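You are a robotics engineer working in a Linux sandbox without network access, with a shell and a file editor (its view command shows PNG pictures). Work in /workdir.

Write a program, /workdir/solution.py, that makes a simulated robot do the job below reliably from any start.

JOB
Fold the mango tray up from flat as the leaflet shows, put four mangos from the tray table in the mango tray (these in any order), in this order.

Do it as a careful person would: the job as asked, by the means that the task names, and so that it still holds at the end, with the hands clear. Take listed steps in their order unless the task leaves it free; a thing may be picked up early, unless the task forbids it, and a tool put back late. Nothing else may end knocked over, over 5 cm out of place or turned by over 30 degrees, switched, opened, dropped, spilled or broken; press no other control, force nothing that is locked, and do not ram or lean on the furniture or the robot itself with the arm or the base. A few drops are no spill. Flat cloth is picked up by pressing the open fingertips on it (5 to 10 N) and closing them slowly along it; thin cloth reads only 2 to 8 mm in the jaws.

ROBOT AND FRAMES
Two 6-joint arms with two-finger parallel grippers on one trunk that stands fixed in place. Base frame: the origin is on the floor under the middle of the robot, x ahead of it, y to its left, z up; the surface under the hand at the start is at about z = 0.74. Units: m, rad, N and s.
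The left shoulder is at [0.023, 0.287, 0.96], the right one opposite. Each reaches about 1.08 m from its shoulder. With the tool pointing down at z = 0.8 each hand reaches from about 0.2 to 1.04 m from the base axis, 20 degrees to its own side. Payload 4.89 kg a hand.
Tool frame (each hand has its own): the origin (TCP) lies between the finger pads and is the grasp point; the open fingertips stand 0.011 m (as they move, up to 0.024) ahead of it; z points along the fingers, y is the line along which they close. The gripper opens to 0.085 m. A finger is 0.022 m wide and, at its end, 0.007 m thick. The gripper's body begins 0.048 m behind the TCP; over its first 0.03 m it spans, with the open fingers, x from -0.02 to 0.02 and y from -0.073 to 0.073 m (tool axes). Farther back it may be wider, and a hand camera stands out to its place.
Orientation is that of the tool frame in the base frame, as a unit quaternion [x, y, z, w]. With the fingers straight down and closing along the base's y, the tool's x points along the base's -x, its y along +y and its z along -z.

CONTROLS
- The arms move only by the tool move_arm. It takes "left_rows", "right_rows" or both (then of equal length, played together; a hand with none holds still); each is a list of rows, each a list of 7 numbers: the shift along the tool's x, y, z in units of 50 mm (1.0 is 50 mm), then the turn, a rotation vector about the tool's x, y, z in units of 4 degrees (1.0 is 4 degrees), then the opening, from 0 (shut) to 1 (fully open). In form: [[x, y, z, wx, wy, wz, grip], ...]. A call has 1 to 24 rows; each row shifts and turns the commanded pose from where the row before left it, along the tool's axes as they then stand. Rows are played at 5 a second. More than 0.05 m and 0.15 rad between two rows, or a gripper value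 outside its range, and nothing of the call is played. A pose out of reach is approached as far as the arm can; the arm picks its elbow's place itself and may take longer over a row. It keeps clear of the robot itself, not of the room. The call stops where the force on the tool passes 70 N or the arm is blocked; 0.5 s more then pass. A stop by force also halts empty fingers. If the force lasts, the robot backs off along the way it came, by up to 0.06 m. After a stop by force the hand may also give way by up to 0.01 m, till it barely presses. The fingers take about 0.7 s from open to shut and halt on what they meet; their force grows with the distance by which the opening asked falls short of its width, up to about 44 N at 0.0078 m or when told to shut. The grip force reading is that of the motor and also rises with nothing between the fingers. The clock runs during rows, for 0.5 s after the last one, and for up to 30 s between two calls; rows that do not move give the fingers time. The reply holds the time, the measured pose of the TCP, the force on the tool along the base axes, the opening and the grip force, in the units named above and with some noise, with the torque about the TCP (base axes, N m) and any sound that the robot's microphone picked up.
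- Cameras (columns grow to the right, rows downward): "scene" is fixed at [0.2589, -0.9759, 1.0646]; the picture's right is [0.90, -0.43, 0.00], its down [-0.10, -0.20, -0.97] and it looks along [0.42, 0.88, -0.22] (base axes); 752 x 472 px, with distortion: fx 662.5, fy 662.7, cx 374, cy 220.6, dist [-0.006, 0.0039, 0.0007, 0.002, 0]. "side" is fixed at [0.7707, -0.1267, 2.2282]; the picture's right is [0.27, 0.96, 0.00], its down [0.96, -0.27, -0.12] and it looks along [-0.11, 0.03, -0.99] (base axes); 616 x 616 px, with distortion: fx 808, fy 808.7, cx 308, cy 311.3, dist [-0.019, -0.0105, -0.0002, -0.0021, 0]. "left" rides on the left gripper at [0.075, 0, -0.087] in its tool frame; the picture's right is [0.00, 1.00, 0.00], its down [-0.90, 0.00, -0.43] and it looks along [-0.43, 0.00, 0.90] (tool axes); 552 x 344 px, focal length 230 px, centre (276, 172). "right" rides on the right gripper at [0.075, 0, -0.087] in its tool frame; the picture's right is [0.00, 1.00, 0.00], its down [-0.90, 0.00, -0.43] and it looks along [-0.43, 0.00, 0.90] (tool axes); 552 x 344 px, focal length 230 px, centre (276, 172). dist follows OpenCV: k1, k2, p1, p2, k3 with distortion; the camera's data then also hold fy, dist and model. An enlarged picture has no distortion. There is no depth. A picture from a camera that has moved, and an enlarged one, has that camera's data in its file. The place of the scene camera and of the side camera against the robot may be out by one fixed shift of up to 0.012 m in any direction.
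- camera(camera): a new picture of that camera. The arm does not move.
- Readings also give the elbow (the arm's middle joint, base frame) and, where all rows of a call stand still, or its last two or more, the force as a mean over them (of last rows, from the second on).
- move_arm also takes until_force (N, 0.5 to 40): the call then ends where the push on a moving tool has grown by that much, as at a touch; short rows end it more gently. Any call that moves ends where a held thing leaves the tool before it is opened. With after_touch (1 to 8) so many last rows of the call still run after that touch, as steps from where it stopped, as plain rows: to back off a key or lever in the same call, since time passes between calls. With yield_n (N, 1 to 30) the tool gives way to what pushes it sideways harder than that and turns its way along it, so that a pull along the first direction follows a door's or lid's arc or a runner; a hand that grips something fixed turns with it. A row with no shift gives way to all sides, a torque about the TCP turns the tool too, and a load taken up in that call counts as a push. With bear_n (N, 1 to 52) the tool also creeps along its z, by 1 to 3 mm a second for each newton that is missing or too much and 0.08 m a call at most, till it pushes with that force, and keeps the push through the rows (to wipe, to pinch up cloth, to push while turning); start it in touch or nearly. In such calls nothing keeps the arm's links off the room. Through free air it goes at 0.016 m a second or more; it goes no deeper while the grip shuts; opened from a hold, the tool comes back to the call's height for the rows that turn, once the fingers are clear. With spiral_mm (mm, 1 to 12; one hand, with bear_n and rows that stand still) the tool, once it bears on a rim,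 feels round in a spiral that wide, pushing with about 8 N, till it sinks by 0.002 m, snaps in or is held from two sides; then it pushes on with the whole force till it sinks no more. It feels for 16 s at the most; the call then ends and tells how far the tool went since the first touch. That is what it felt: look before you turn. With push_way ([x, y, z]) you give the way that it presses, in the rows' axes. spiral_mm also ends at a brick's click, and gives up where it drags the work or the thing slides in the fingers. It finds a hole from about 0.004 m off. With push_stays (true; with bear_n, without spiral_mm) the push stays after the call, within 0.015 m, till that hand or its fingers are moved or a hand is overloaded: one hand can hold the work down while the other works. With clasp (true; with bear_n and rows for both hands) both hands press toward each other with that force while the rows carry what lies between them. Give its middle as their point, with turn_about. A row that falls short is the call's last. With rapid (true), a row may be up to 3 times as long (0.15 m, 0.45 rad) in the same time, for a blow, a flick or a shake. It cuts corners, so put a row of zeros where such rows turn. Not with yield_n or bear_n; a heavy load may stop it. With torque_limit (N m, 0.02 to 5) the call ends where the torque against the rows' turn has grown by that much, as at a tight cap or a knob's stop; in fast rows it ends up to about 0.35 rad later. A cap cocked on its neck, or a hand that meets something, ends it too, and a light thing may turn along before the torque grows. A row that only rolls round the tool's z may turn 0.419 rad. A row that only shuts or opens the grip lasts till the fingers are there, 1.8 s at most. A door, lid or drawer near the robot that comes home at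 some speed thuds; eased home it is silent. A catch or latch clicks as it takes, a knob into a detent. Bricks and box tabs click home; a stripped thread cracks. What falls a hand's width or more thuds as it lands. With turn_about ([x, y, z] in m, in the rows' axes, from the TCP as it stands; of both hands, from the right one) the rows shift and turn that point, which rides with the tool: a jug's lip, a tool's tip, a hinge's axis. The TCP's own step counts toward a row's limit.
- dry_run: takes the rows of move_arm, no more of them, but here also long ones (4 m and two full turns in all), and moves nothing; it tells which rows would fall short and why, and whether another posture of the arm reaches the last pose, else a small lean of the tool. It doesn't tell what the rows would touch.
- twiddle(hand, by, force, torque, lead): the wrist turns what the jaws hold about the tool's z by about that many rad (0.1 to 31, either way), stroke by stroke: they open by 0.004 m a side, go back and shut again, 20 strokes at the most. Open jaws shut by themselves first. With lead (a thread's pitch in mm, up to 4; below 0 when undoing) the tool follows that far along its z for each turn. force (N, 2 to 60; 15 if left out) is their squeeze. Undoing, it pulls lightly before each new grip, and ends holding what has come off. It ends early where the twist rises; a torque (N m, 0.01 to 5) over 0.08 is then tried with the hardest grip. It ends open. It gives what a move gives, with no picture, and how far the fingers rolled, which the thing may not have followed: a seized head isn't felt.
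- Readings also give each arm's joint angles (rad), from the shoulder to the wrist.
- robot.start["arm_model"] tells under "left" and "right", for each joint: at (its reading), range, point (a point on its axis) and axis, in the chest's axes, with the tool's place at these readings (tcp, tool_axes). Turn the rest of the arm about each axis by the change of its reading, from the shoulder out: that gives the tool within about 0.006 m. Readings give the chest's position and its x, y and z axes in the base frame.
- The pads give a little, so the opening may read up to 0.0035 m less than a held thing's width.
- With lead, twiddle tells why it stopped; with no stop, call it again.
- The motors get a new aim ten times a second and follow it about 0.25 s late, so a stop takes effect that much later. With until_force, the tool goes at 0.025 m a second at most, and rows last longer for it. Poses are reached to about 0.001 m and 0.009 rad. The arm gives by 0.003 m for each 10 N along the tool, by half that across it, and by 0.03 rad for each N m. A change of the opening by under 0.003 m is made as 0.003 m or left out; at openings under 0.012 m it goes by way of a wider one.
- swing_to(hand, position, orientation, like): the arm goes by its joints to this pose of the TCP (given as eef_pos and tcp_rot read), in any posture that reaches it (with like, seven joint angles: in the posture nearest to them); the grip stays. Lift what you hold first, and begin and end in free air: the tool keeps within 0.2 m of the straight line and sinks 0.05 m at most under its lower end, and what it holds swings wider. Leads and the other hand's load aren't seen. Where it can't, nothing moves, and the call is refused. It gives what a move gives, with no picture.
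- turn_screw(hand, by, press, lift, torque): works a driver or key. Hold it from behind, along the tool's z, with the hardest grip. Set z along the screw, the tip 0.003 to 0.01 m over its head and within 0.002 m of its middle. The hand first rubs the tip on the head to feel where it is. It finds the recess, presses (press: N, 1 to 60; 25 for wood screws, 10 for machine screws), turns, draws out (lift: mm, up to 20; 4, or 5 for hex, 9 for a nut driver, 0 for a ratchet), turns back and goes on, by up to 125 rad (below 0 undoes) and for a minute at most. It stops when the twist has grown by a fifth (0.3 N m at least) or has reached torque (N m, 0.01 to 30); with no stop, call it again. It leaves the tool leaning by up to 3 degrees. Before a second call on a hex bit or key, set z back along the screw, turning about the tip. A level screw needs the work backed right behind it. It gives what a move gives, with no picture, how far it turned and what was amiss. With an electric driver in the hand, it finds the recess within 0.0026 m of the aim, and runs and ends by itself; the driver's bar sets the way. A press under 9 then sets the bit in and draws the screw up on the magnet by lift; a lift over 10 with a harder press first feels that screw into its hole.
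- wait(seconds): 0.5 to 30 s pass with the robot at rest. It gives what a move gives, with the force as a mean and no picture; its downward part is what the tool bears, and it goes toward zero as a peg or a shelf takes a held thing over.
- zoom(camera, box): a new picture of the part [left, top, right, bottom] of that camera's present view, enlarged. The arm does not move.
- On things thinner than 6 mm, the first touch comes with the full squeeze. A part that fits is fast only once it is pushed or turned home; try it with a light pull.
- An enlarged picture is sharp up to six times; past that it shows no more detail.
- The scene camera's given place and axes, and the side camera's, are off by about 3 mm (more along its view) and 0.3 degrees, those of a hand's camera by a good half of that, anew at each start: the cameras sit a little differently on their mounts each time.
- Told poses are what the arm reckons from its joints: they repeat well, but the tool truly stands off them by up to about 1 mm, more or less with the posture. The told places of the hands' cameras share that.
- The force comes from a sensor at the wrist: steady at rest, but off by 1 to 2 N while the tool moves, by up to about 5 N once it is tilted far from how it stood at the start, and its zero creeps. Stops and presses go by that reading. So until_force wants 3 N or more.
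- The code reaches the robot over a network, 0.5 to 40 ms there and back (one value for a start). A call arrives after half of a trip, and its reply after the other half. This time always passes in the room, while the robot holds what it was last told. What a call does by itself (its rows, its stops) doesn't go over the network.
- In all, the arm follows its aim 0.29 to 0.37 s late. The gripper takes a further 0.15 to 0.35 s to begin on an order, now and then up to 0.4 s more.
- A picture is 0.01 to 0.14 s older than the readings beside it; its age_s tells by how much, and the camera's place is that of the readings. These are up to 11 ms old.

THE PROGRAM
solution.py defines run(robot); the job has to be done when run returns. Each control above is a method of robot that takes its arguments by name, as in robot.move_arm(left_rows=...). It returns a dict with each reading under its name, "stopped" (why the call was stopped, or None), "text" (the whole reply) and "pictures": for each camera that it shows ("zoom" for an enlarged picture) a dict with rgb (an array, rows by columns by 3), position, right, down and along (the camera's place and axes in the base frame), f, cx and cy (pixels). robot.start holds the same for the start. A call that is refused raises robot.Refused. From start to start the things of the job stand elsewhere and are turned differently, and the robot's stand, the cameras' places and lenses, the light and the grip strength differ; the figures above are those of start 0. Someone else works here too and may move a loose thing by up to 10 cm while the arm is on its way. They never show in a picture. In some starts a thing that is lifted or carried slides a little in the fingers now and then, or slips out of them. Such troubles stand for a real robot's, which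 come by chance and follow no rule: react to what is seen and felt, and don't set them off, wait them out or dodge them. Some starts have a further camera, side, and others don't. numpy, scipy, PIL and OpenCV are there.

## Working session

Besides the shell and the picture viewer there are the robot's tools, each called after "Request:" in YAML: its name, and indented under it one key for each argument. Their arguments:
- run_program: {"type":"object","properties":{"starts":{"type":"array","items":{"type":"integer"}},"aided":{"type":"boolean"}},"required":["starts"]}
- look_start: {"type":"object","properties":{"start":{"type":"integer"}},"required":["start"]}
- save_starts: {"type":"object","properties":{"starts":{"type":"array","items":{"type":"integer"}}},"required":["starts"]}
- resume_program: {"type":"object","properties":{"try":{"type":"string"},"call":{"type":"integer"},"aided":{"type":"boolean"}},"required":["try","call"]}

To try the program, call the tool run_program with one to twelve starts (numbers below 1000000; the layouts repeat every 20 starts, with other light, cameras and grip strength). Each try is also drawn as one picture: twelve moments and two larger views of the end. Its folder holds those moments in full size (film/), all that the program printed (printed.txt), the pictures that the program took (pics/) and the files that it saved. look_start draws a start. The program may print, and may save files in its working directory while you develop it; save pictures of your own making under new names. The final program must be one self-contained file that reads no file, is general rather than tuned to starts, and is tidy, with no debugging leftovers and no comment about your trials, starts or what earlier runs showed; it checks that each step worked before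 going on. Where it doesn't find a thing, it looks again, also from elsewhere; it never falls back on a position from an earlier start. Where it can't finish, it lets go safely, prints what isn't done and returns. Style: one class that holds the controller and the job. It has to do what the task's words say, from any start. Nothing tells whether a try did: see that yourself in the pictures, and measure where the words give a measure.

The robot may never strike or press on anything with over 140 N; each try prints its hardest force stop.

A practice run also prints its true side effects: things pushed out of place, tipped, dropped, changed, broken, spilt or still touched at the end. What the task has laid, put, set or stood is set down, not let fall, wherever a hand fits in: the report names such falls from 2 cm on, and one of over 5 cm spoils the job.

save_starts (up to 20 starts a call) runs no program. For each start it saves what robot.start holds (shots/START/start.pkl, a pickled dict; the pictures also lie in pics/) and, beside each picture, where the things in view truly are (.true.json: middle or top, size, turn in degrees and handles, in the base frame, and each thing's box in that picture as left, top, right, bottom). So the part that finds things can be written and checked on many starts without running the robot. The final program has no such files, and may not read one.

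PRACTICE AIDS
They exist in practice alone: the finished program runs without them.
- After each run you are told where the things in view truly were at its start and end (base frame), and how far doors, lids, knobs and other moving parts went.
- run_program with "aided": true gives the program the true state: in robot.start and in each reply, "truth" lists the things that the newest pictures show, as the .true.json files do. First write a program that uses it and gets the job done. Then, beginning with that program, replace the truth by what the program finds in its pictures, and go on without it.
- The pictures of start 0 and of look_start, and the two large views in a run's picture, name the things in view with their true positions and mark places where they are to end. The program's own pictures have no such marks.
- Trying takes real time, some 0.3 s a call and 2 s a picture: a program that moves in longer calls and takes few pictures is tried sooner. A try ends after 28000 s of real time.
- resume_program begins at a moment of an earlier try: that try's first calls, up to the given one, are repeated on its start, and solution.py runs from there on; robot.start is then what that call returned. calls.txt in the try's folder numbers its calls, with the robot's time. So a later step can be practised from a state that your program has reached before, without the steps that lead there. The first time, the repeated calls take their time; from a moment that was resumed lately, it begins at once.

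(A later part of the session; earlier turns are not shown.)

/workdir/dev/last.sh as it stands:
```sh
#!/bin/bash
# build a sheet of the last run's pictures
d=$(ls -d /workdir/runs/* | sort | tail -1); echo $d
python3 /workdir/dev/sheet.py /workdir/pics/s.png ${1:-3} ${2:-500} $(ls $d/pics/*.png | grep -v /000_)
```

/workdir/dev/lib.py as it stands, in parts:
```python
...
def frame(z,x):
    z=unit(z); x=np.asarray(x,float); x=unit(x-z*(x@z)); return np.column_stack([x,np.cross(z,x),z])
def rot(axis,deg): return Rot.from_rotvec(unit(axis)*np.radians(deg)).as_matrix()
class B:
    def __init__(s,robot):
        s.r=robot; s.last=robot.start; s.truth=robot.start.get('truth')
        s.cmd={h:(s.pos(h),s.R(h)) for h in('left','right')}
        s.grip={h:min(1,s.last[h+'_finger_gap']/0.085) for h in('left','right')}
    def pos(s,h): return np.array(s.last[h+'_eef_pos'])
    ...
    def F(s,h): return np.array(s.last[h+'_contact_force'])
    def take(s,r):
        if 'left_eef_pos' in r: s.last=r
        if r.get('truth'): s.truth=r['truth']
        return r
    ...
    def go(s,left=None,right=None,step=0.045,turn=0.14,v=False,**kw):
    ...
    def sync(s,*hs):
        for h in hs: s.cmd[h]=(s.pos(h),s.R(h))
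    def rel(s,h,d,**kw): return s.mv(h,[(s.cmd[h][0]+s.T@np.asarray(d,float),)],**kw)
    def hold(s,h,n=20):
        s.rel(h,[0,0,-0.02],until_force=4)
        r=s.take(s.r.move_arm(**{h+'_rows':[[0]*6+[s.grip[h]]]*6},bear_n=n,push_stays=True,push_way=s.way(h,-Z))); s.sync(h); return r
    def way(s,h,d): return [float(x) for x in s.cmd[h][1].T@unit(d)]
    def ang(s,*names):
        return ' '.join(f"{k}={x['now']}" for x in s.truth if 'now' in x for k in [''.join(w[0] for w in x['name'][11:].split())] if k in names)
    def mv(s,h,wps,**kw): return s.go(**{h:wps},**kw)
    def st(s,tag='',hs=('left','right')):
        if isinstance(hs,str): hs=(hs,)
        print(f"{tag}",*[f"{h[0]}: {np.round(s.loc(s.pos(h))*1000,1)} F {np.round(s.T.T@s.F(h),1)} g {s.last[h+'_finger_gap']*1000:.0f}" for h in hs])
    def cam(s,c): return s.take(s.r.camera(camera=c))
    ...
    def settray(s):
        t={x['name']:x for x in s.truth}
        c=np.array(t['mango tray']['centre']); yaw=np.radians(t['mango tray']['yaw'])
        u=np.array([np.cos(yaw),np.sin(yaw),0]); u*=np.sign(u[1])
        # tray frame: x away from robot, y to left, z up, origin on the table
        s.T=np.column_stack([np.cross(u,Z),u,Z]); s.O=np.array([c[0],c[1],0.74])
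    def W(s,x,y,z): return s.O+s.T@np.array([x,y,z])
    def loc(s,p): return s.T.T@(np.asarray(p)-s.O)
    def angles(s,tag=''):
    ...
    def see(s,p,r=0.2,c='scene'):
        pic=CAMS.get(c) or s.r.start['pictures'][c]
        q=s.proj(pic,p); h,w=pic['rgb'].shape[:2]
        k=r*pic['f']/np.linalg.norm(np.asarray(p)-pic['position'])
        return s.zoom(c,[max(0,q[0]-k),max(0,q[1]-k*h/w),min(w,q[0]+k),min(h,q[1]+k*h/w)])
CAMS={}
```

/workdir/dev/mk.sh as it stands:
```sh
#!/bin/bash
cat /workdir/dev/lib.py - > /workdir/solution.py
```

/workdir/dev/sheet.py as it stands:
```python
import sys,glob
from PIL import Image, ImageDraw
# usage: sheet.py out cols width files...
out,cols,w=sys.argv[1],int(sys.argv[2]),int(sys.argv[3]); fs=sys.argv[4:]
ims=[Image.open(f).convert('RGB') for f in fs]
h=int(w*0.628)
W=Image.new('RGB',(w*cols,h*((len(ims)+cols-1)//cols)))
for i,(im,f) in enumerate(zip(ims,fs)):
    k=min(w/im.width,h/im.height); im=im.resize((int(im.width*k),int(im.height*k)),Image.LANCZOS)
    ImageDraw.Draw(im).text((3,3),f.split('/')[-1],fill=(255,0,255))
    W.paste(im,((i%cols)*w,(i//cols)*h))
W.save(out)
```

View /workdir/pics/s.png

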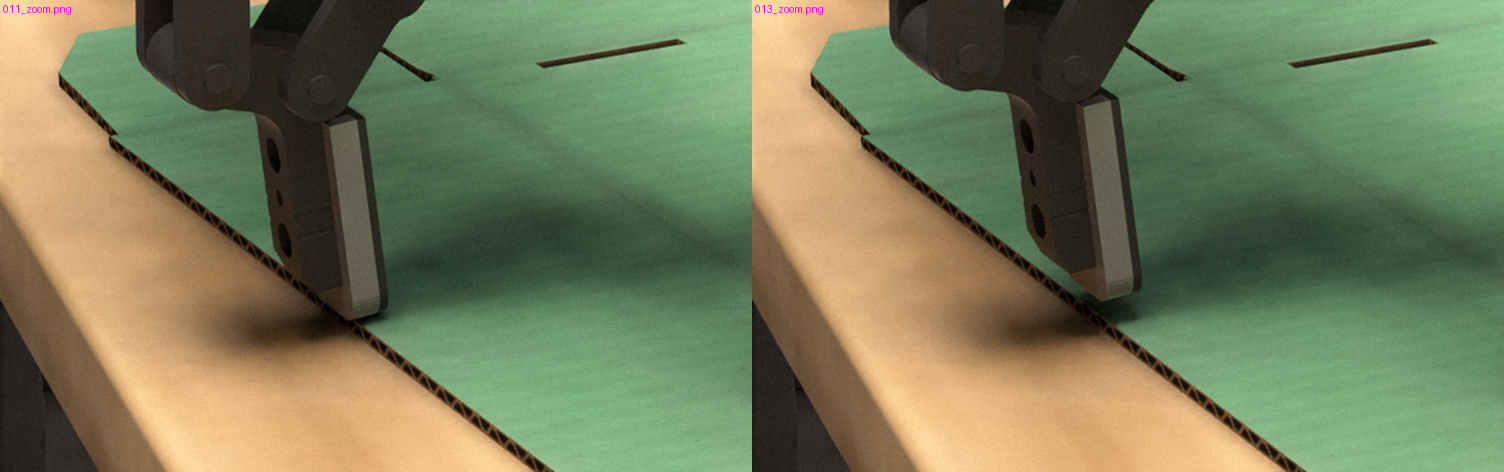

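```bash
cd /workdir; dev/mk.sh <<'EOF'
def run(robot):
    b=B(robot); b.settray()
    X,Y=b.T[:,0],b.T[:,1]
    Rd=frame(-Z,-X)
    Rh=frame(-Z*np.cos(0.6)+Y*np.sin(0.6),-Y)
    b.go(left=[(b.W(-0.175,0.03,0.12),Rd,0.0)],right=[(b.W(0.02,-0.1,0.12),Rh,0.0)])
    b.go(left=[(b.W(-0.165,0.0,0.035),Rd,0.0)],right=[(b.W(0.04,-0.03,0.035),Rh,0.0)])
    b.rel('left',[0,0,-0.02],until_force=3); b.st('table','left')
    z0=b.loc(b.pos('left'))[2]-0.0005
    b.rel('right',[0,0,-0.02],until_force=4); b.rel('right',[-0.009,0,-0.021]); b.st('hold')
    b.mv('left',[(b.W(-0.157,0.0,z0),)],step=0.004); b.st('edge')
    b.mv('left',[(b.W(-0.148,0.0,z0),)],step=0.002); b.st('preload')
    L=0.061
    for a in (4,8,12,16,20,24,28,32,40,50,60,70):
        t=np.radians(a)
        b.mv('left',[(b.W(-0.148+L*(1-np.cos(t)),0.0,z0+L*np.sin(t)),)]+[(None,)]*3); b.see(b.W(-0.13,0.0,0.02),0.08); b.st(f"{a} "+b.ang('fw'),'left')
    b.rel('left',[-0.05,0,0]); b.st('off'); b.see(b.W(-0.1,0.02,0.03),0.12); b.angles()
EOF
```

```text
(no output)
```

Request:
run_program:
  starts: [0]
  aided: true

```text
start 0: the program ran to its end; ended at 31 s after 33 calls; force stops 0; side effects: shop tray is still touched; picture: runs/010_start0/film.png
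truly, at the start (base frame, m): mango tray middle [0.588, -0.069, 0.741], turned -82.0 degrees; mango middle [0.523, -0.443, 0.765], turned -27.0 degrees; mango tray inside top [0.592, -0.069, 0.743], turned -82.0 degrees; mango middle [0.756, -0.453, 0.765], turned -27.0 degrees; mango middle [0.686, 0.275, 0.765], turned 43.0 degrees; mango middle [0.528, 0.361, 0.765], turned -14.0 degrees; mango tray left outer wall middle [0.563, 0.112, 0.741], turned to 0.0 degrees (shut 90.0, open 0.0); mango tray left wall top middle [0.557, 0.149, 0.741], turned to 0.0 degrees (shut 90.0, open 0.0); mango tray left back ear middle [0.672, 0.124, 0.741], turned to 0.0 degrees (shut 90.0, open 0.0); mango tray left inner wall middle [0.552, 0.186, 0.741], turned to 0.0 degrees (shut 90.0, open 0.0); mango tray right inner wall middle [0.625, -0.325, 0.741], turned to 0.0 degrees (shut 90.0, open 0.0); mango tray right wall top middle [0.619, -0.288, 0.741], turned to 0.0 degrees (shut 90.0, open 0.0); mango tray right outer wall middle [0.614, -0.251, 0.741], turned to 0.0 degrees (shut 90.0, open 0.0); mango tray left front ear middle [0.454, 0.093, 0.741], turned to 0.0 degrees (shut 90.0, open 0.0); mango tray right back ear middle [0.722, -0.232, 0.741], turned to 0.0 degrees (shut 90.0, open 0.0); mango tray right front ear middle [0.505, -0.263, 0.741], turned to 0.0 degrees (shut 90.0, open 0.0)
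truly, at the end (base frame, m): mango tray middle [0.589, -0.07, 0.741], turned -82.0 degrees; mango middle [0.523, -0.443, 0.765], turned -27.0 degrees; mango tray inside top [0.593, -0.069, 0.743], turned -82.0 degrees; mango middle [0.756, -0.453, 0.765], turned -27.0 degrees; mango middle [0.686, 0.275, 0.765], turned 43.0 degrees; mango middle [0.528, 0.361, 0.765], turned -14.0 degrees; mango tray front wall middle [0.484, -0.084, 0.76], turned to 32.9 degrees (shut 90.0, open 0.0); mango tray back wall middle [0.699, -0.054, 0.741], turned to 0.0 degrees (shut 90.0, open 0.0); mango tray right outer wall middle [0.614, -0.251, 0.741], turned to 0.0 degrees (shut 90.0, open 0.0); mango tray right back ear middle [0.723, -0.232, 0.742], turned to 0.0 degrees (shut 90.0, open 0.0); mango tray right wall top middle [0.62, -0.288, 0.742], turned to -0.0 degrees (shut 90.0, open 0.0); mango tray left front ear middle [0.461, 0.094, 0.76], turned to 0.0 degrees (shut 90.0, open 0.0); mango tray right front ear middle [0.511, -0.262, 0.76], turned to 0.0 degrees (shut 90.0, open 0.0); mango tray left outer wall middle [0.564, 0.112, 0.742], turned to 0.0 degrees (shut 90.0, open 0.0); mango tray left back ear middle [0.673, 0.124, 0.742], turned to 0.0 degrees (shut 90.0, open 0.0); mango tray right inner wall middle [0.625, -0.325, 0.742], turned to -0.0 degrees (shut 90.0, open 0.0)
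truly, parts that move: mango tray left outer wall turns from 90 (shut) to 0 (open) degrees: 0 at the start, 0 to 0 on the way, 0 at the end; mango tray left wall top turns from 90 (shut) to 0 (open) degrees: 0 at the start, 0 to 0 on the way, 0 at the end; mango tray left back ear turns from 90 (shut) to 0 (open) degrees: 0 at the start, 0 to 0 on the way, 0 at the end; mango tray left inner wall turns from 90 (shut) to 0 (open) degrees: 0 at the start, 0 to 0 on the way, 0 at the end; mango tray right inner wall turns from 90 (shut) to 0 (open) degrees: 0 at the start, 0 to 0 on the way, -0 at the end; mango tray right wall top turns from 90 (shut) to 0 (open) degrees: 0 at the start, 0 to 0 on the way, -0 at the end; mango tray right outer wall turns from 90 (shut) to 0 (open) degrees: 0 at the start, 0 to 0 on the way, 0 at the end; mango tray left front ear turns from 90 (shut) to 0 (open) degrees: 0 at the start, 0 to 0 on the way, 0 at the end
table l: [-164.8    0.    23.4] F [ 0.  -0.6  1.2] g 0
hold l: [-165.3    0.3   23.7] F [ 0.1 -0.6  0.3] g 0 r: [ 39.4 -30.9  27.9] F [11.1  5.3 45.4] g 0
edge l: [-157.2    0.7   23.4] F [-1.3  0.3  1.9] g 0 r: [ 39.3 -30.9  27.9] F [11.   5.1 45.4] g 0
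preload l: [-155.9    0.7   23.6] F [-24.1  -0.6   7.4] g 0 r: [ 39.2 -30.9  27.9] F [12.5  4.8 44.1] g 0
4 fw=0.9 l: [-155.9    0.5   24.8] F [-23.2  -2.1   0.1] g 0
8 fw=4.5 l: [-155.6    0.5   29.1] F [-23.3  -1.8   0. ] g 0
12 fw=7.9 l: [-155.     0.5   33. ] F [-21.5  -2.   -0.4] g 0
16 fw=11.1 l: [-154.3    0.6   36.9] F [-22.   -1.8  -0.3] g 0
20 fw=14.6 l: [-153.2    0.6   41. ] F [-23.9  -0.4  -0.6] g 0
24 fw=18.8 l: [-151.8    0.8   45.9] F [-24.    0.7   1.5] g 0
28 fw=22.7 l: [-150.     0.6   50.3] F [-25.1   0.9   3.9] g 0
32 fw=26.9 l: [-148.1    0.4   54.7] F [-25.2   0.    5.9] g 0
40 fw=35.7 l: [-142.9    0.6   63.8] F [-25.3   3.   11. ] g 0
50 fw=46.6 l: [-134.4    0.5   73.7] F [-23.9   3.7  16.7] g 0
60 fw=59.2 l: [-122.9    0.3   82.9] F [-19.    4.4  20.5] g 0
70 fw=69.7 l: [-111.8    0.4   88.4] F [-13.6   3.5  21.7] g 0
off l: [-158.     0.1   79.4] F [-0.1  0.   0.1] g 0 r: [ 39.7 -31.2  27.9] F [12.3  4.  45.2] g 0
 bw 0; fw 33; lbe 0(w-1); lfe 0(w34); low 0; rbe 0(w-1); rfe 0(w34); riw -0; row 0; rwt -0; tray [ 1. -1.  1.] yaw -82.0 tilt 0
```

```bash
cd /workdir; dev/mk.sh <<'EOF'
def run(robot):
    b=B(robot); b.settray()
    X,Y=b.T[:,0],b.T[:,1]
    Rd=frame(-Z,-X)
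    Rh=frame(-Z*np.cos(0.6)+Y*np.sin(0.6),-Y)
    for s,nm in((-1,'fw'),(1,'bw')):
        b.go(left=[(b.W(s*0.165,0.0,0.12),Rd,0.0)],right=[(b.W(-s*0.02,-0.06,0.11),Rh,0.0)])
        b.go(left=[(b.W(s*0.165,0.0,0.035),Rd,0.0)],right=[(b.W(-s*0.02,-0.02,0.035),Rh,0.0)])
        b.rel('left',[0,0,-0.02],until_force=3)
        z0=b.loc(b.pos('left'))[2]-0.0003
        b.rel('right',[0,0,-0.02],until_force=4); b.rel('right',[-0.005+s*0.004,0,-0.021]); b.st('hold')
        b.mv('left',[(b.W(s*0.157,0.0,z0),),(b.W(s*0.148,0.0,z0),)],step=0.003); b.st('preload')
        L=0.061
        arc=lambda a,L:(b.W(s*(0.087+L*np.cos(np.radians(a))),0.0,z0+L*np.sin(np.radians(a))),)
        b.mv('left',[arc(a,L) for a in range(4,61,4)]); b.see(b.W(s*0.1,0.0,0.04),0.12); b.st(b.ang(nm),'left')
        b.mv('left',[arc(60,0.078)],step=0.005); b.cam('side'); b.st('off '+b.ang(nm),'left')
        b.mv('left',[(b.W(s*0.155,0,z0+0.068),),(b.W(s*0.155,0,z0+0.03),),(b.W(s*0.135,0,z0+0.035),),(b.W(s*0.11,0,z0+0.055),)],step=0.01)
        for a in ((90,100,105,110) if s<0 else (106,)):
            x=0.0765+0.0015+0.011-0.0535*np.tan(np.radians(a-90))-0.002
            b.mv('left',[(b.W(s*x,0,z0+0.055),)],step=0.005); b.cam('side'); b.st(f'{a} '+b.ang(nm),'left')
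            b.mv('left',[(b.W(s*0.125,0,z0+0.055),)],step=0.01); b.cam('side'); print('  ->',b.ang(nm))
        if s<0: robot.wait(seconds=30); b.cam('side'); print('  later',b.ang(nm))
        b.rel('right',[0,0,0.021]); b.go(left=[(b.W(s*0.125,0.02,0.13),)],right=[(b.W(-s*0.02,-0.06,0.11),)]); b.sync('left','right')
    b.see(b.W(0,0,0.03),0.3); b.angles()
EOF
```

```text
(no output)
```

Request:
run_program:
  starts: [0]
  aided: true

```text
start 0: the program ran to its end; ended at 93 s after 49 calls; force stops 1, the hardest at 70 N; side effects: none; picture: runs/011_start0/film.png
truly, at the start (base frame, m): mango tray middle [0.588, -0.069, 0.741], turned -82.0 degrees; mango middle [0.523, -0.443, 0.765], turned -27.0 degrees; mango tray inside top [0.592, -0.069, 0.743], turned -82.0 degrees; mango middle [0.756, -0.453, 0.765], turned -27.0 degrees; mango middle [0.686, 0.275, 0.765], turned 43.0 degrees; mango middle [0.528, 0.361, 0.765], turned -14.0 degrees; mango tray left outer wall middle [0.563, 0.112, 0.741], turned to 0.0 degrees (shut 90.0, open 0.0); mango tray left wall top middle [0.557, 0.149, 0.741], turned to 0.0 degrees (shut 90.0, open 0.0); mango tray left back ear middle [0.672, 0.124, 0.741], turned to 0.0 degrees (shut 90.0, open 0.0); mango tray left inner wall middle [0.552, 0.186, 0.741], turned to 0.0 degrees (shut 90.0, open 0.0); mango tray right inner wall middle [0.625, -0.325, 0.741], turned to 0.0 degrees (shut 90.0, open 0.0); mango tray right wall top middle [0.619, -0.288, 0.741], turned to 0.0 degrees (shut 90.0, open 0.0); mango tray right outer wall middle [0.614, -0.251, 0.741], turned to 0.0 degrees (shut 90.0, open 0.0); mango tray left front ear middle [0.454, 0.093, 0.741], turned to 0.0 degrees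 (shut 90.0, open 0.0); mango tray right back ear middle [0.722, -0.232, 0.741], turned to 0.0 degrees (shut 90.0, open 0.0); mango tray right front ear middle [0.505, -0.263, 0.741], turned to 0.0 degrees (shut 90.0, open 0.0)
truly, at the end (base frame, m): mango tray middle [0.584, -0.07, 0.741], turned -81.0 degrees; mango middle [0.523, -0.443, 0.765], turned -27.0 degrees; mango tray inside top [0.588, -0.07, 0.743], turned -81.0 degrees; mango middle [0.756, -0.453, 0.765], turned -27.0 degrees; mango middle [0.686, 0.275, 0.765], turned 43.0 degrees; mango middle [0.528, 0.361, 0.765], turned -14.0 degrees; mango tray back wall middle [0.694, -0.053, 0.742], turned to 0.8 degrees (shut 90.0, open 0.0); mango tray front wall middle [0.488, -0.085, 0.769], turned to 51.5 degrees (shut 90.0, open 0.0); mango tray right front ear middle [0.516, -0.263, 0.768], turned to 0.0 degrees (shut 90.0, open 0.0); mango tray right outer wall middle [0.612, -0.251, 0.742], turned to 0.1 degrees (shut 90.0, open 0.0); leaflet middle [0.901, 0.042, 0.873], turned -81.0 degrees; mango tray right wall top middle [0.618, -0.289, 0.742], turned to -0.1 degrees (shut 90.0, open 0.0); mango tray left back ear middle [0.666, 0.124, 0.742], turned to -0.0 degrees (shut 90.0, open 0.0); mango tray right back ear middle [0.72, -0.231, 0.742], turned to 0.2 degrees (shut 90.0, open 0.0); mango tray right inner wall middle [0.624, -0.326, 0.742], turned to -0.1 degrees (shut 90.0, open 0.0); mango tray left outer wall middle [0.557, 0.11, 0.742], turned to 0.1 degrees (shut 90.0, open 0.0)
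truly, parts that move: mango tray left outer wall turns from 90 (shut) to 0 (open) degrees: 0 at the start, 0 to 0.1 on the way, 0.1 at the end; mango tray left wall top turns from 90 (shut) to 0 (open) degrees: 0 at the start, 0 to 0 on the way, -0 at the end; mango tray left back ear turns from 90 (shut) to 0 (open) degrees: 0 at the start, 0 to 0 on the way, -0 at the end; mango tray left inner wall turns from 90 (shut) to 0 (open) degrees: 0 at the start, 0 to 0 on the way, 0 at the end; mango tray right inner wall turns from 90 (shut) to 0 (open) degrees: 0 at the start, -0.1 to 0 on the way, -0.1 at the end; mango tray right wall top turns from 90 (shut) to 0 (open) degrees: 0 at the start, -0.1 to 0 on the way, -0.1 at the end; mango tray right outer wall turns from 90 (shut) to 0 (open) degrees: 0 at the start, 0 to 0.3 on the way, 0.1 at the end; mango tray left front ear turns from 90 (shut) to 0 (open) degrees: 0 at the start, 0 to 0 on the way, 0 at the end
hold l: [-164.9    0.    23.8] F [ 0.3 -0.3  0.3] g 0 r: [ 19.2 -20.7  28. ] F [13.5  1.9 46. ] g 0
preload l: [-155.8    0.3   23.8] F [-21.3   0.6   6.8] g 0 r: [ 19.1 -20.8  28. ] F [14.7  2.  45. ] g 0
fw=58.9 l: [-123.3    0.2   82.8] F [-16.2   3.   16.7] g 0
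off fw=26.3 l: [-126.2    0.6   90.6] F [-0.1 -0.3 -0.1] g 0
90 fw=90.8 l: [-86.7   0.1  92.8] F [-3.8  7.1 31.6] g 0
  -> fw=55.0
100 fw=99.4 l: [-76.6   0.1  92. ] F [-0.8  6.  29. ] g 0
  -> fw=54.7
105 fw=104.1 l: [-71.2   0.   91. ] F [ 1.4  3.2 25.6] g 0
  -> fw=55.5
110 fw=109.7 l: [-64.7  -0.3  89.4] F [ 3.2  2.6 21.2] g 0
  -> fw=56.1
  later fw=55.6
hold l: [164.8   0.5  24.1] F [-0.6 -0.7  0.4] g 0 r: [-20.1 -20.7  27.9] F [-9.6  0.9 55. ] g 0
  stopped: stopped in row 7 (right hand): the force on the tool passed its limit at 70 N (the readings are from after the stop); the commanded pose is now the measured one
preload l: [158.8   0.4  27.9] F [-0.4 -1.6  0.7] g 0 r: [-19.9 -22.1  28.7] F [-0.4 -1.9  5.2] g 0
bw=0.8 l: [118.5   0.2  75.5] F [ 0.4 -1.1  0.7] g 0
off bw=0.8 l: [126.9   0.6  90.3] F [-0.3 -0.8  0.4] g 0
106 bw=0.8 l: [72.5  0.5 77.9] F [ 0.9 -0.7  0.3] g 0
  -> bw=0.8
 bw 1; fw 52; lbe -0(w1); low 0; rbe 0(w1); rfe 0(w49); riw -0; row 0; rwt -0; tray [-4. -0.  1.] yaw -81.0 tilt 0
```

```bash
cd /workdir; python3 - <<'EOF'
s=open('dev/lib.py').read()
s=s.replace("    def way(s,","""    def press(s,h,f,f0,K=2800.,mask=(1,1,1),n=5,tol=2.0):
        # drive the force on the tool (tray frame) to f
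        for i in range(n):
            e=(np.asarray(f,float)-s.T.T@(s.F(h)-f0))*mask
            if np.linalg.norm(e)<tol: break
            s.rel(h,-e/K*0.85,step=0.004)
    def way(s,""")
open('dev/lib.py','w').write(s)
EOF
cat > dev/walls.py <<'EOF'
def longwall(b,s,nm,angs):
    X,Y=b.T[:,0],b.T[:,1]
    Rd=frame(-Z,-X)
    Rh=frame(-Z*np.cos(0.6)+Y*np.sin(0.6),-Y)
    b.go(left=[(b.W(s*0.165,0.0,0.13),Rd,0.0)],right=[(b.W(-s*0.03,-0.06,0.11),Rh,0.0)])
    b.go(left=[(b.W(s*0.165,0.0,0.035),Rd,0.0)],right=[(b.W(-s*0.03,-0.015,0.035),Rh,0.0)])
    fl,fr=b.F('left'),b.F('right')
    b.rel('left',[0,0,-0.02],until_force=3)
    z0=b.loc(b.pos('left'))[2]-0.0003
    b.rel('right',[0,0,-0.02],until_force=4)
    b.rel('right',[-0.002,0,-0.012],step=0.004); b.press('right',[-s*10,0,40],fr); b.st('hold')
    b.mv('left',[(b.W(s*0.158,0.0,z0),),(b.W(s*0.153,0.0,z0),)],step=0.003); b.st('edge')
    b.press('left',[s*22,0,3],fl,mask=(1,0,1)); b.st('preload')
    c=b.loc(b.cmd['left'][0]); p=b.loc(b.pos('left')); print(c-p)
    L=0.07-abs(c[0]-p[0]); x0=abs(p[0])-0.07
    arc=lambda a,L:(b.W(s*(x0+L*np.cos(np.radians(a))),0.0,z0+L*np.sin(np.radians(a))),)
    b.mv('left',[arc(a,L) for a in range(4,90,4)]); b.cam('side'); b.st(b.ang(nm),'left')
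    b.mv('left',[arc(88,0.080)],step=0.005); b.cam('side'); b.st('off '+b.ang(nm),'left')
    b.mv('left',[(b.W(s*0.155,0,z0+0.08),),(b.W(s*0.155,0,z0+0.028),),(b.W(s*0.135,0,z0+0.03),),(b.W(s*0.11,0,z0+0.05),)],step=0.01)
    edge=lambda a,r=0.057:(b.W(s*(x0+0.002+r*np.cos(np.radians(a))),0,z0+0.0015+r*np.sin(np.radians(a))),)
    for a in angs:
        b.mv('left',[edge(k) for k in list(range(80,a,8))+[a]],step=0.01); b.cam('side'); b.st(f'{a} '+b.ang(nm),'left')
        b.mv('left',[edge(k) for k in range(a,79,-8)]+[(b.W(s*0.135,0,z0+0.045),)],step=0.01); b.cam('side'); print('  ->',b.ang(nm))
    b.rel('right',[0,0,0.021]); b.go(left=[(b.W(s*0.135,0.02,0.13),)],right=[(b.W(-s*0.02,-0.06,0.11),)]); b.sync('left','right')
EOF
(cat dev/walls.py; cat <<'EOF'
def run(robot):
    b=B(robot); b.settray()
    longwall(b,-1,'fw',(100,115,125,135))
    robot.wait(seconds=30); b.cam('side'); print('  later',b.ang('fw'))
    longwall(b,1,'bw',(130,))
    b.see(b.W(0,0,0.03),0.3); b.angles()
EOF
) | dev/mk.sh
```

```text
(no output)
```

Request:
run_program:
  starts: [0]
  aided: true

```text
start 0: the program ran to its end; ended at 116 s after 61 calls; force stops 0; side effects: none; picture: runs/012_start0/film.png
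truly, at the start (base frame, m): mango tray middle [0.588, -0.069, 0.741], turned -82.0 degrees; mango middle [0.523, -0.443, 0.765], turned -27.0 degrees; mango tray inside top [0.592, -0.069, 0.743], turned -82.0 degrees; mango middle [0.756, -0.453, 0.765], turned -27.0 degrees; mango middle [0.686, 0.275, 0.765], turned 43.0 degrees; mango middle [0.528, 0.361, 0.765], turned -14.0 degrees; mango tray left outer wall middle [0.563, 0.112, 0.741], turned to 0.0 degrees (shut 90.0, open 0.0); mango tray left wall top middle [0.557, 0.149, 0.741], turned to 0.0 degrees (shut 90.0, open 0.0); mango tray left back ear middle [0.672, 0.124, 0.741], turned to 0.0 degrees (shut 90.0, open 0.0); mango tray left inner wall middle [0.552, 0.186, 0.741], turned to 0.0 degrees (shut 90.0, open 0.0); mango tray right inner wall middle [0.625, -0.325, 0.741], turned to 0.0 degrees (shut 90.0, open 0.0); mango tray right wall top middle [0.619, -0.288, 0.741], turned to 0.0 degrees (shut 90.0, open 0.0); mango tray right outer wall middle [0.614, -0.251, 0.741], turned to 0.0 degrees (shut 90.0, open 0.0); mango tray left front ear middle [0.454, 0.093, 0.741], turned to 0.0 degrees (shut 90.0, open 0.0); mango tray right back ear middle [0.722, -0.232, 0.741], turned to 0.0 degrees (shut 90.0, open 0.0); mango tray right front ear middle [0.505, -0.263, 0.741], turned to 0.0 degrees (shut 90.0, open 0.0)
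truly, at the end (base frame, m): mango tray middle [0.585, -0.069, 0.741], turned -82.0 degrees; mango middle [0.523, -0.443, 0.765], turned -27.0 degrees; mango tray inside top [0.589, -0.069, 0.743], turned -82.0 degrees; mango middle [0.756, -0.453, 0.765], turned -27.0 degrees; mango middle [0.686, 0.275, 0.765], turned 43.0 degrees; mango middle [0.528, 0.361, 0.765], turned -14.0 degrees; mango tray back wall middle [0.674, -0.056, 0.773], turned to 66.0 degrees (shut 90.0, open 0.0); mango tray front wall middle [0.497, -0.082, 0.774], turned to 69.6 degrees (shut 90.0, open 0.0); mango tray right front ear middle [0.522, -0.26, 0.773], turned to -0.2 degrees (shut 90.0, open 0.0); mango tray right outer wall middle [0.61, -0.25, 0.742], turned to 0.0 degrees (shut 90.0, open 0.0); mango tray right back ear middle [0.699, -0.235, 0.772], turned to 0.1 degrees (shut 90.0, open 0.0); leaflet middle [0.901, 0.042, 0.873], turned -81.0 degrees; mango tray left back ear middle [0.648, 0.122, 0.772], turned to 0.0 degrees (shut 90.0, open 0.0); mango tray right wall top middle [0.615, -0.288, 0.742], turned to -0.0 degrees (shut 90.0, open 0.0); mango tray right inner wall middle [0.621, -0.325, 0.742], turned to -0.0 degrees (shut 90.0, open 0.0); mango tray left outer wall middle [0.559, 0.112, 0.742], turned to 0.1 degrees (shut 90.0, open 0.0)
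truly, parts that move: mango tray left outer wall turns from 90 (shut) to 0 (open) degrees: 0 at the start, 0 to 0.2 on the way, 0.1 at the end; mango tray left wall top turns from 90 (shut) to 0 (open) degrees: 0 at the start, -0.1 to 0 on the way, -0.1 at the end; mango tray left back ear turns from 90 (shut) to 0 (open) degrees: 0 at the start, 0 to 0 on the way, 0 at the end; mango tray left inner wall turns from 90 (shut) to 0 (open) degrees: 0 at the start, 0 to 0 on the way, 0 at the end; mango tray right inner wall turns from 90 (shut) to 0 (open) degrees: 0 at the start, 0 to 0 on the way, -0 at the end; mango tray right wall top turns from 90 (shut) to 0 (open) degrees: 0 at the start, 0 to 0 on the way, -0 at the end; mango tray right outer wall turns from 90 (shut) to 0 (open) degrees: 0 at the start, 0 to 0 on the way, 0 at the end; mango tray left front ear turns from 90 (shut) to 0 (open) degrees: 0 at the start, -0.2 to 0 on the way, -0.2 at the end
hold l: [-164.7   -0.3   23.6] F [ 0.2 -0.4  0.1] g 0 r: [ 29.7 -15.2  28.1] F [10.2 -1.8 38.8] g 0
edge l: [-156.3   -0.4   23.6] F [-9.2 -0.3  3.6] g 0 r: [ 29.6 -15.2  28.1] F [10.9 -1.5 38.5] g 0
preload l: [-155.9   -0.4   23.7] F [-22.5  -1.8   4.1] g 0 r: [ 29.6 -15.2  28.1] F [11.  -1.6 37.7] g 0
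[0.0079 0.0004 0.0001]
fw=90.1 l: [-88.2  -0.   93.1] F [-4.1  3.4 19.5] g 0
off fw=43.8 l: [-89.6   0.5 103.7] F [ 0.1 -1.3 -0.3] g 0
100 fw=98.9 l: [-80.2  -0.1  80.8] F [-5.2 -0.5  1.5] g 0
  -> fw=49.0
115 fw=114.6 l: [-65.3   0.1  76.8] F [-5.1 -0.5  1.4] g 0
  -> fw=57.5
125 fw=124.7 l: [-56.5   0.1  72.5] F [-4.4  0.4  2.5] g 0
  -> fw=63.7
135 fw=134.2 l: [-49.    0.1  66.7] F [-4.9  0.6  2.6] g 0
  -> fw=69.8
  later fw=69.6
hold l: [163.9   0.2  23.9] F [ 0.3 -0.7  0.3] g 0 r: [-29.2 -15.1  28.2] F [-11.   -1.1  41. ] g 0
edge l: [152.8   0.2  23.1] F [-1.5 -1.1  2.6] g 0 r: [-29.1 -15.1  28.2] F [-10.8  -1.3  40.6] g 0
preload l: [151.5   0.7  23.5] F [21.6 -2.8  3.2] g 0 r: [-29.1 -15.1  28.2] F [-12.1  -1.2  41.4] g 0
[-0.0075 -0.0007 -0.0033]
bw=89.2 l: [85.7  1.  84.7] F [4.6 1.1 0.7] g 0
off bw=44.1 l: [ 84.    0.  102.1] F [ 0.2 -0.7  0.3] g 0
130 bw=129.5 l: [48.8  0.  68.8] F [ 5.  -0.2  1.5] g 0
  -> bw=66.0
 bw 66; fw 70; lbe 0(w72); low 0; rbe 0(w71); rfe -0(w65); riw -0; row 0; rwt -0; tray [-3.  0.  1.] yaw -82.0 tilt 0
```

```bash
cd /workdir
cat > dev/walls.py <<'EOF'
def holdat(b,h,x,y,R,f):
    b.mv(h,[(b.W(x,y,0.11),R,0.0),(b.W(x,y,0.035),)]); f0=b.F(h)
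    b.rel(h,[0,0,-0.02],until_force=4); b.rel(h,[-0.002,0,-0.012],step=0.004); b.press(h,f,f0)
def unhold(b,h):
    p=b.loc(b.pos(h)); b.mv(h,[(b.W(p[0],p[1],p[2]+0.004),),(b.W(p[0],p[1],0.12),)],step=0.02); b.sync(h)
def liftwall(b,s,nm):
    X,Y=b.T[:,0],b.T[:,1]
    Rd=frame(-Z,-X)
    Rh=frame(-Z*np.cos(0.6)+Y*np.sin(0.6),-Y)
    b.go(left=[(b.W(s*0.165,0.0,0.13),Rd,0.0)],right=[(b.W(-s*0.03,-0.06,0.11),Rh,0.0)])
    b.mv('left',[(b.W(s*0.165,0.0,0.035),Rd,0.0)]); fl=b.F('left')
    b.rel('left',[0,0,-0.02],until_force=3)
    z0=b.loc(b.pos('left'))[2]-0.0003
    holdat(b,'right',-s*0.03,-0.015,Rh,[-s*10,0,40])
    b.mv('left',[(b.W(s*0.158,0.0,z0),),(b.W(s*0.153,0.0,z0),)],step=0.003)
    b.press('left',[s*22,0,3],fl,mask=(1,0,1))
    c=b.loc(b.cmd['left'][0]); p=b.loc(b.pos('left'))
    L=0.07-abs(c[0]-p[0]); x0=abs(p[0])-0.07
    arc=lambda a,L:(b.W(s*(x0+L*np.cos(np.radians(a))),0.0,z0+L*np.sin(np.radians(a))),)
    b.mv('left',[arc(a,L) for a in range(4,90,4)]+[arc(88,0.075),arc(88,0.1)])
    unhold(b,'right'); b.mv('left',[(b.W(s*0.1,0.08,0.13),)]); b.sync('left'); b.cam('side'); print(nm,b.ang(nm))
def flatwall(b,s,nm,angs):
    b.settray(); X,Y=b.T[:,0],b.T[:,1]
    Rd=frame(-Z,-X); z0=0.0236; x0=0.0875; y=0.05
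    Rh=rot(X,20)@Rd
    b.mv('left',[(b.W(s*0.155,y,0.13),Rd)])
    holdat(b,'right',-s*0.035,-0.06,Rh,[-s*3,0,40]); b.st('hold')
    b.mv('left',[(b.W(s*0.155,y,z0+0.028),),(b.W(s*0.135,y,z0+0.03),),(b.W(s*0.11,y,z0+0.05),)],step=0.01)
    edge=lambda a,r=0.057:(b.W(s*(x0+r*np.cos(np.radians(a))),y,z0+0.0015+r*np.sin(np.radians(a))),)
    for a in angs:
        b.mv('left',[edge(k) for k in list(range(80,a,8))+[a]],step=0.01); b.see(b.W(0,0,0.05),0.2); b.st(f'{a} '+b.ang(nm),'left')
        b.mv('left',[edge(k) for k in range(a,79,-8)]+[(b.W(s*0.135,y,z0+0.045),)],step=0.01); b.cam('side'); print('  ->',b.ang(nm))
    b.mv('left',[(b.W(s*0.135,y,0.13),)]); unhold(b,'right')
EOF
(cat dev/walls.py; cat <<'EOF'
def run(robot):
    b=B(robot); b.settray()
    liftwall(b,-1,'fw'); b.settray(); liftwall(b,1,'bw')
    flatwall(b,-1,'fw',(150,160,168))
    flatwall(b,1,'bw',(168,))
    b.see(b.W(0,0,0.03),0.3); b.angles()
EOF
) | dev/mk.sh
```

```text
(no output)
```

Request:
run_program:
  starts: [0]
  aided: true

```text
start 0: the program ran to its end; ended at 114 s after 70 calls; force stops 0; side effects: none; picture: runs/013_start0/film.png
truly, at the start (base frame, m): mango tray middle [0.588, -0.069, 0.741], turned -82.0 degrees; mango middle [0.523, -0.443, 0.765], turned -27.0 degrees; mango tray inside top [0.592, -0.069, 0.743], turned -82.0 degrees; mango middle [0.756, -0.453, 0.765], turned -27.0 degrees; mango middle [0.686, 0.275, 0.765], turned 43.0 degrees; mango middle [0.528, 0.361, 0.765], turned -14.0 degrees; mango tray left outer wall middle [0.563, 0.112, 0.741], turned to 0.0 degrees (shut 90.0, open 0.0); mango tray left wall top middle [0.557, 0.149, 0.741], turned to 0.0 degrees (shut 90.0, open 0.0); mango tray left back ear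 middle [0.672, 0.124, 0.741], turned to 0.0 degrees (shut 90.0, open 0.0); mango tray left inner wall middle [0.552, 0.186, 0.741], turned to 0.0 degrees (shut 90.0, open 0.0); mango tray right inner wall middle [0.625, -0.325, 0.741], turned to 0.0 degrees (shut 90.0, open 0.0); mango tray right wall top middle [0.619, -0.288, 0.741], turned to 0.0 degrees (shut 90.0, open 0.0); mango tray right outer wall middle [0.614, -0.251, 0.741], turned to 0.0 degrees (shut 90.0, open 0.0); mango tray left front ear middle [0.454, 0.093, 0.741], turned to 0.0 degrees (shut 90.0, open 0.0); mango tray right back ear middle [0.722, -0.232, 0.741], turned to 0.0 degrees (shut 90.0, open 0.0); mango tray right front ear middle [0.505, -0.263, 0.741], turned to 0.0 degrees (shut 90.0, open 0.0)
truly, at the end (base frame, m): mango tray middle [0.587, -0.07, 0.742], turned -82.0 degrees; mango middle [0.523, -0.443, 0.765], turned -27.0 degrees; mango tray inside top [0.591, -0.069, 0.743], turned -82.0 degrees; mango middle [0.756, -0.453, 0.765], turned -27.0 degrees; mango middle [0.686, 0.275, 0.765], turned 43.0 degrees; mango middle [0.528, 0.361, 0.765], turned -14.0 degrees; mango tray front wall middle [0.51, -0.081, 0.776], turned to 87.5 degrees (shut 90.0, open 0.0); mango tray back wall middle [0.667, -0.059, 0.776], turned to 82.5 degrees (shut 90.0, open 0.0); mango tray right front ear middle [0.513, -0.255, 0.774], turned to -37.1 degrees (shut 90.0, open 0.0); mango tray left back ear middle [0.662, 0.116, 0.772], turned to -32.9 degrees (shut 90.0, open 0.0); mango tray right outer wall middle [0.613, -0.251, 0.742], turned to 0.0 degrees (shut 90.0, open 0.0); leaflet middle [0.901, 0.042, 0.873], turned -81.0 degrees; mango tray right back ear middle [0.71, -0.229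, 0.772], turned to -32.9 degrees (shut 90.0, open 0.0); mango tray right wall top middle [0.618, -0.289, 0.742], turned to -0.0 degrees (shut 90.0, open 0.0); mango tray left outer wall middle [0.562, 0.111, 0.742], turned to 0.0 degrees (shut 90.0, open 0.0); mango tray right inner wall middle [0.623, -0.326, 0.742], turned to -0.0 degrees (shut 90.0, open 0.0)
truly, parts that move: mango tray left outer wall turns from 90 (shut) to 0 (open) degrees: 0 at the start, 0 to 0 on the way, 0 at the end; mango tray left wall top turns from 90 (shut) to 0 (open) degrees: 0 at the start, 0 to 0 on the way, -0 at the end; mango tray left back ear turns from 90 (shut) to 0 (open) degrees: 0 at the start, -42.3 to 0 on the way, -32.9 at the end; mango tray left inner wall turns from 90 (shut) to 0 (open) degrees: 0 at the start, 0 to 0 on the way, -0 at the end; mango tray right inner wall turns from 90 (shut) to 0 (open) degrees: 0 at the start, 0 to 0 on the way, -0 at the end; mango tray right wall top turns from 90 (shut) to 0 (open) degrees: 0 at the start, 0 to 0 on the way, -0 at the end; mango tray right outer wall turns from 90 (shut) to 0 (open) degrees: 0 at the start, 0 to 0 on the way, 0 at the end; mango tray left front ear turns from 90 (shut) to 0 (open) degrees: 0 at the start, -77.5 to 0 on the way, -37.1 at the end
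fw fw=40.5
bw bw=40.3
hold l: [-155.2   50.3  130.1] F [ 0.4 -1.  -0.3] g 0 r: [ 35.  -60.4  25.3] F [ 2.1 -0.2 41. ] g 0
150 fw=145.2 l: [-41.5  50.2  58.7] F [-12.5   4.1  12.2] g 0
  -> fw=74.3
160 fw=152.4 l: [-37.4  49.9  52.5] F [-15.7   3.1  19.6] g 0
  -> fw=81.8
168 fw=161.4 l: [-33.5  49.8  44.1] F [-13.    2.4  20.4] g 0
  -> fw=87.6
hold l: [154.8  50.1 130.6] F [-0.7 -0.7  0.1] g 0 r: [-35.5 -60.3  25.3] F [-2.  -1.4 39.4] g 0
168 bw=152.2 l: [36.6 50.2 52.8] F [ 7.   5.1 28.5] g 0
  -> bw=82.5
 bw 82; fw 88; lbe -33(w83); low 0; rbe -33(w82); rfe -37(w88); riw -0; row 0; rwt -0; tray [0. 0. 2.] yaw -82.0 tilt 0
```

```bash
cd /workdir; python3 dev/sheet.py pics/s.png 3 600 $(ls runs/013_start0/pics/*zoom.png)
```

```text
(no output)
```

View /workdir/pics/s.png

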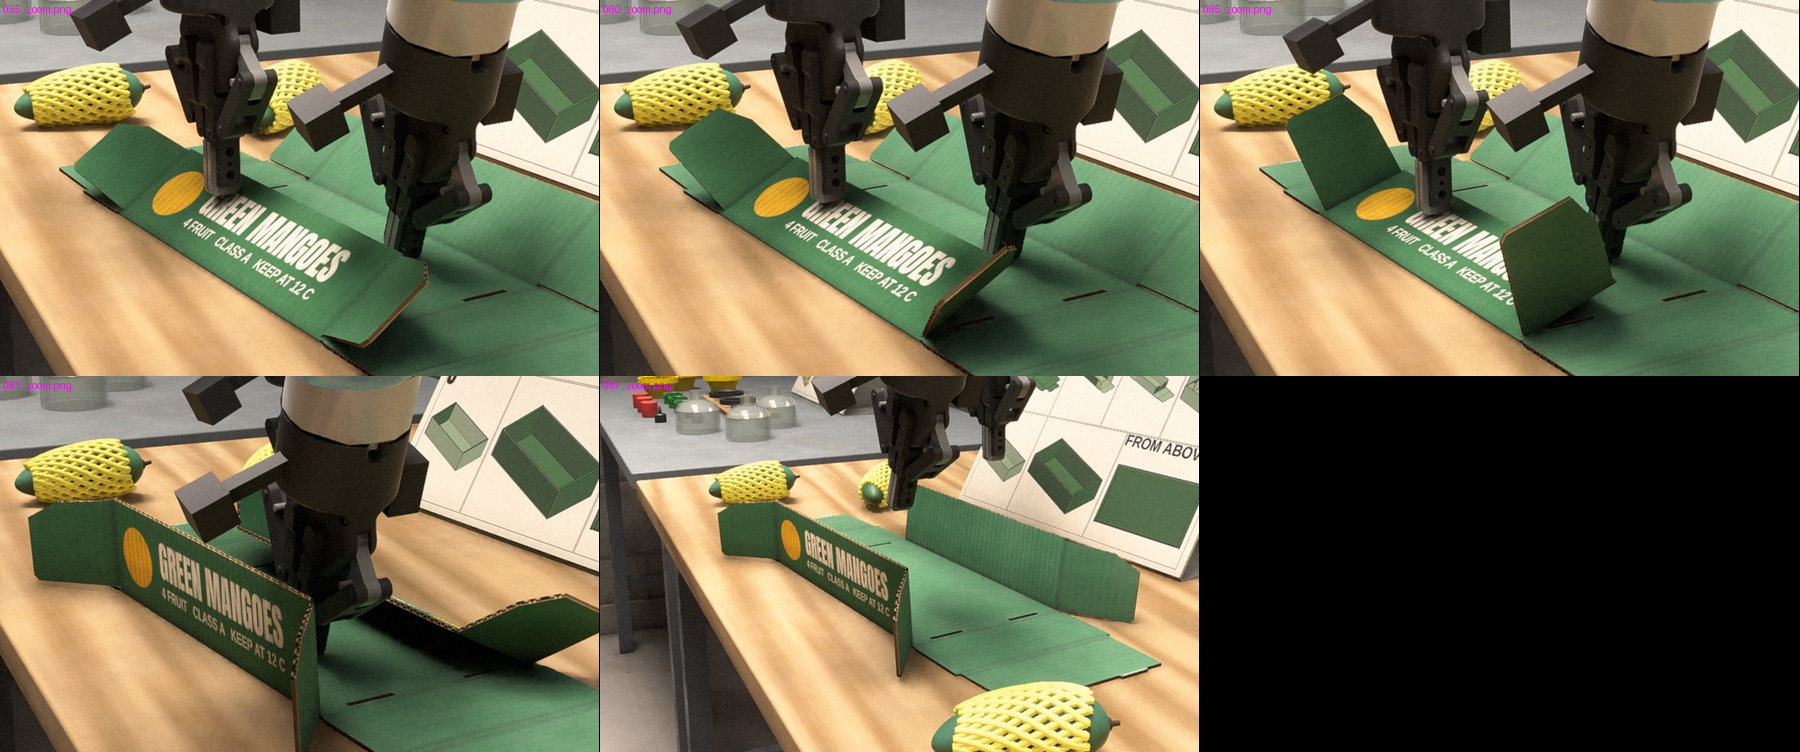

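```bash
cd /workdir; python3 - <<'EOF'
s=open('dev/lib.py').read()
s=s.replace("        s.cmd={h:(s.pos(h)","""        if 'scene' not in robot.start['pictures'] or 'left_eef_pos' not in robot.start:
            CAMS['scene']=s.cam('scene')['pictures']['scene']; s.take(robot.wait(seconds=0.5)); s.cam('side')
        s.cmd={h:(s.pos(h)""")
s=s.replace("        if r.get('truth'): s.truth=r['truth']","        if r.get('truth') and r.get('pictures'): s.truth=r['truth']")
open('dev/lib.py','w').write(s)
EOF
cat >> dev/walls.py <<'EOF'
def ear(b,h,s,e,angs,a0,z=0.03,r=0.05):
    X,Y=b.T[:,0],b.T[:,1]; nm=('l' if e>0 else 'r')+('b' if s>0 else 'f')+'e'; w='bw' if s>0 else 'fw'
    def at(a,off=0,z=z):
        t=np.radians(a); d=np.cos(t)*e*Y-np.sin(t)*s*X; n=np.sin(t)*e*Y+np.cos(t)*s*X
        return (b.W(s*0.0765,e*0.1448,z+0.0236)+r*d+(0.0125+off)*n, frame(-Z,n if s<0 else -n),0.0)
    b.mv(h,[at(a0,0,0.1),at(a0)])
    a1=a0
    for a in angs:
        b.mv(h,[at(k) for k in list(range(a1,a,7))+[a]]); b.cam(h); b.st(f'{a} '+b.ang(nm,w),h)
        a1=int(0.57*a-25)
        b.mv(h,[at(k) for k in list(range(a,a1,-7))+[a1]]); b.cam(h); print('  ->',b.ang(nm,w))
    b.mv(h,[at(a1,0,0.1)])
EOF
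(cat dev/walls.py; cat <<'EOF'
def run(robot):
    b=B(robot); b.settray(); X,Y=b.T[:,0],b.T[:,1]
    Rd=frame(-Z,-X)
    b.mv('left',[(b.W(0,0.2,0.13),)])
    holdat(b,'right',0,-0.07,rot(X,15)@Rd,[0,0,35])
    ear(b,'left',-1,1,(20,90,135,160,175,185),-55)
    b.see(b.W(0,0.12,0.03),0.15); b.angles()
EOF
) | dev/mk.sh
```

```text
(no output)
```

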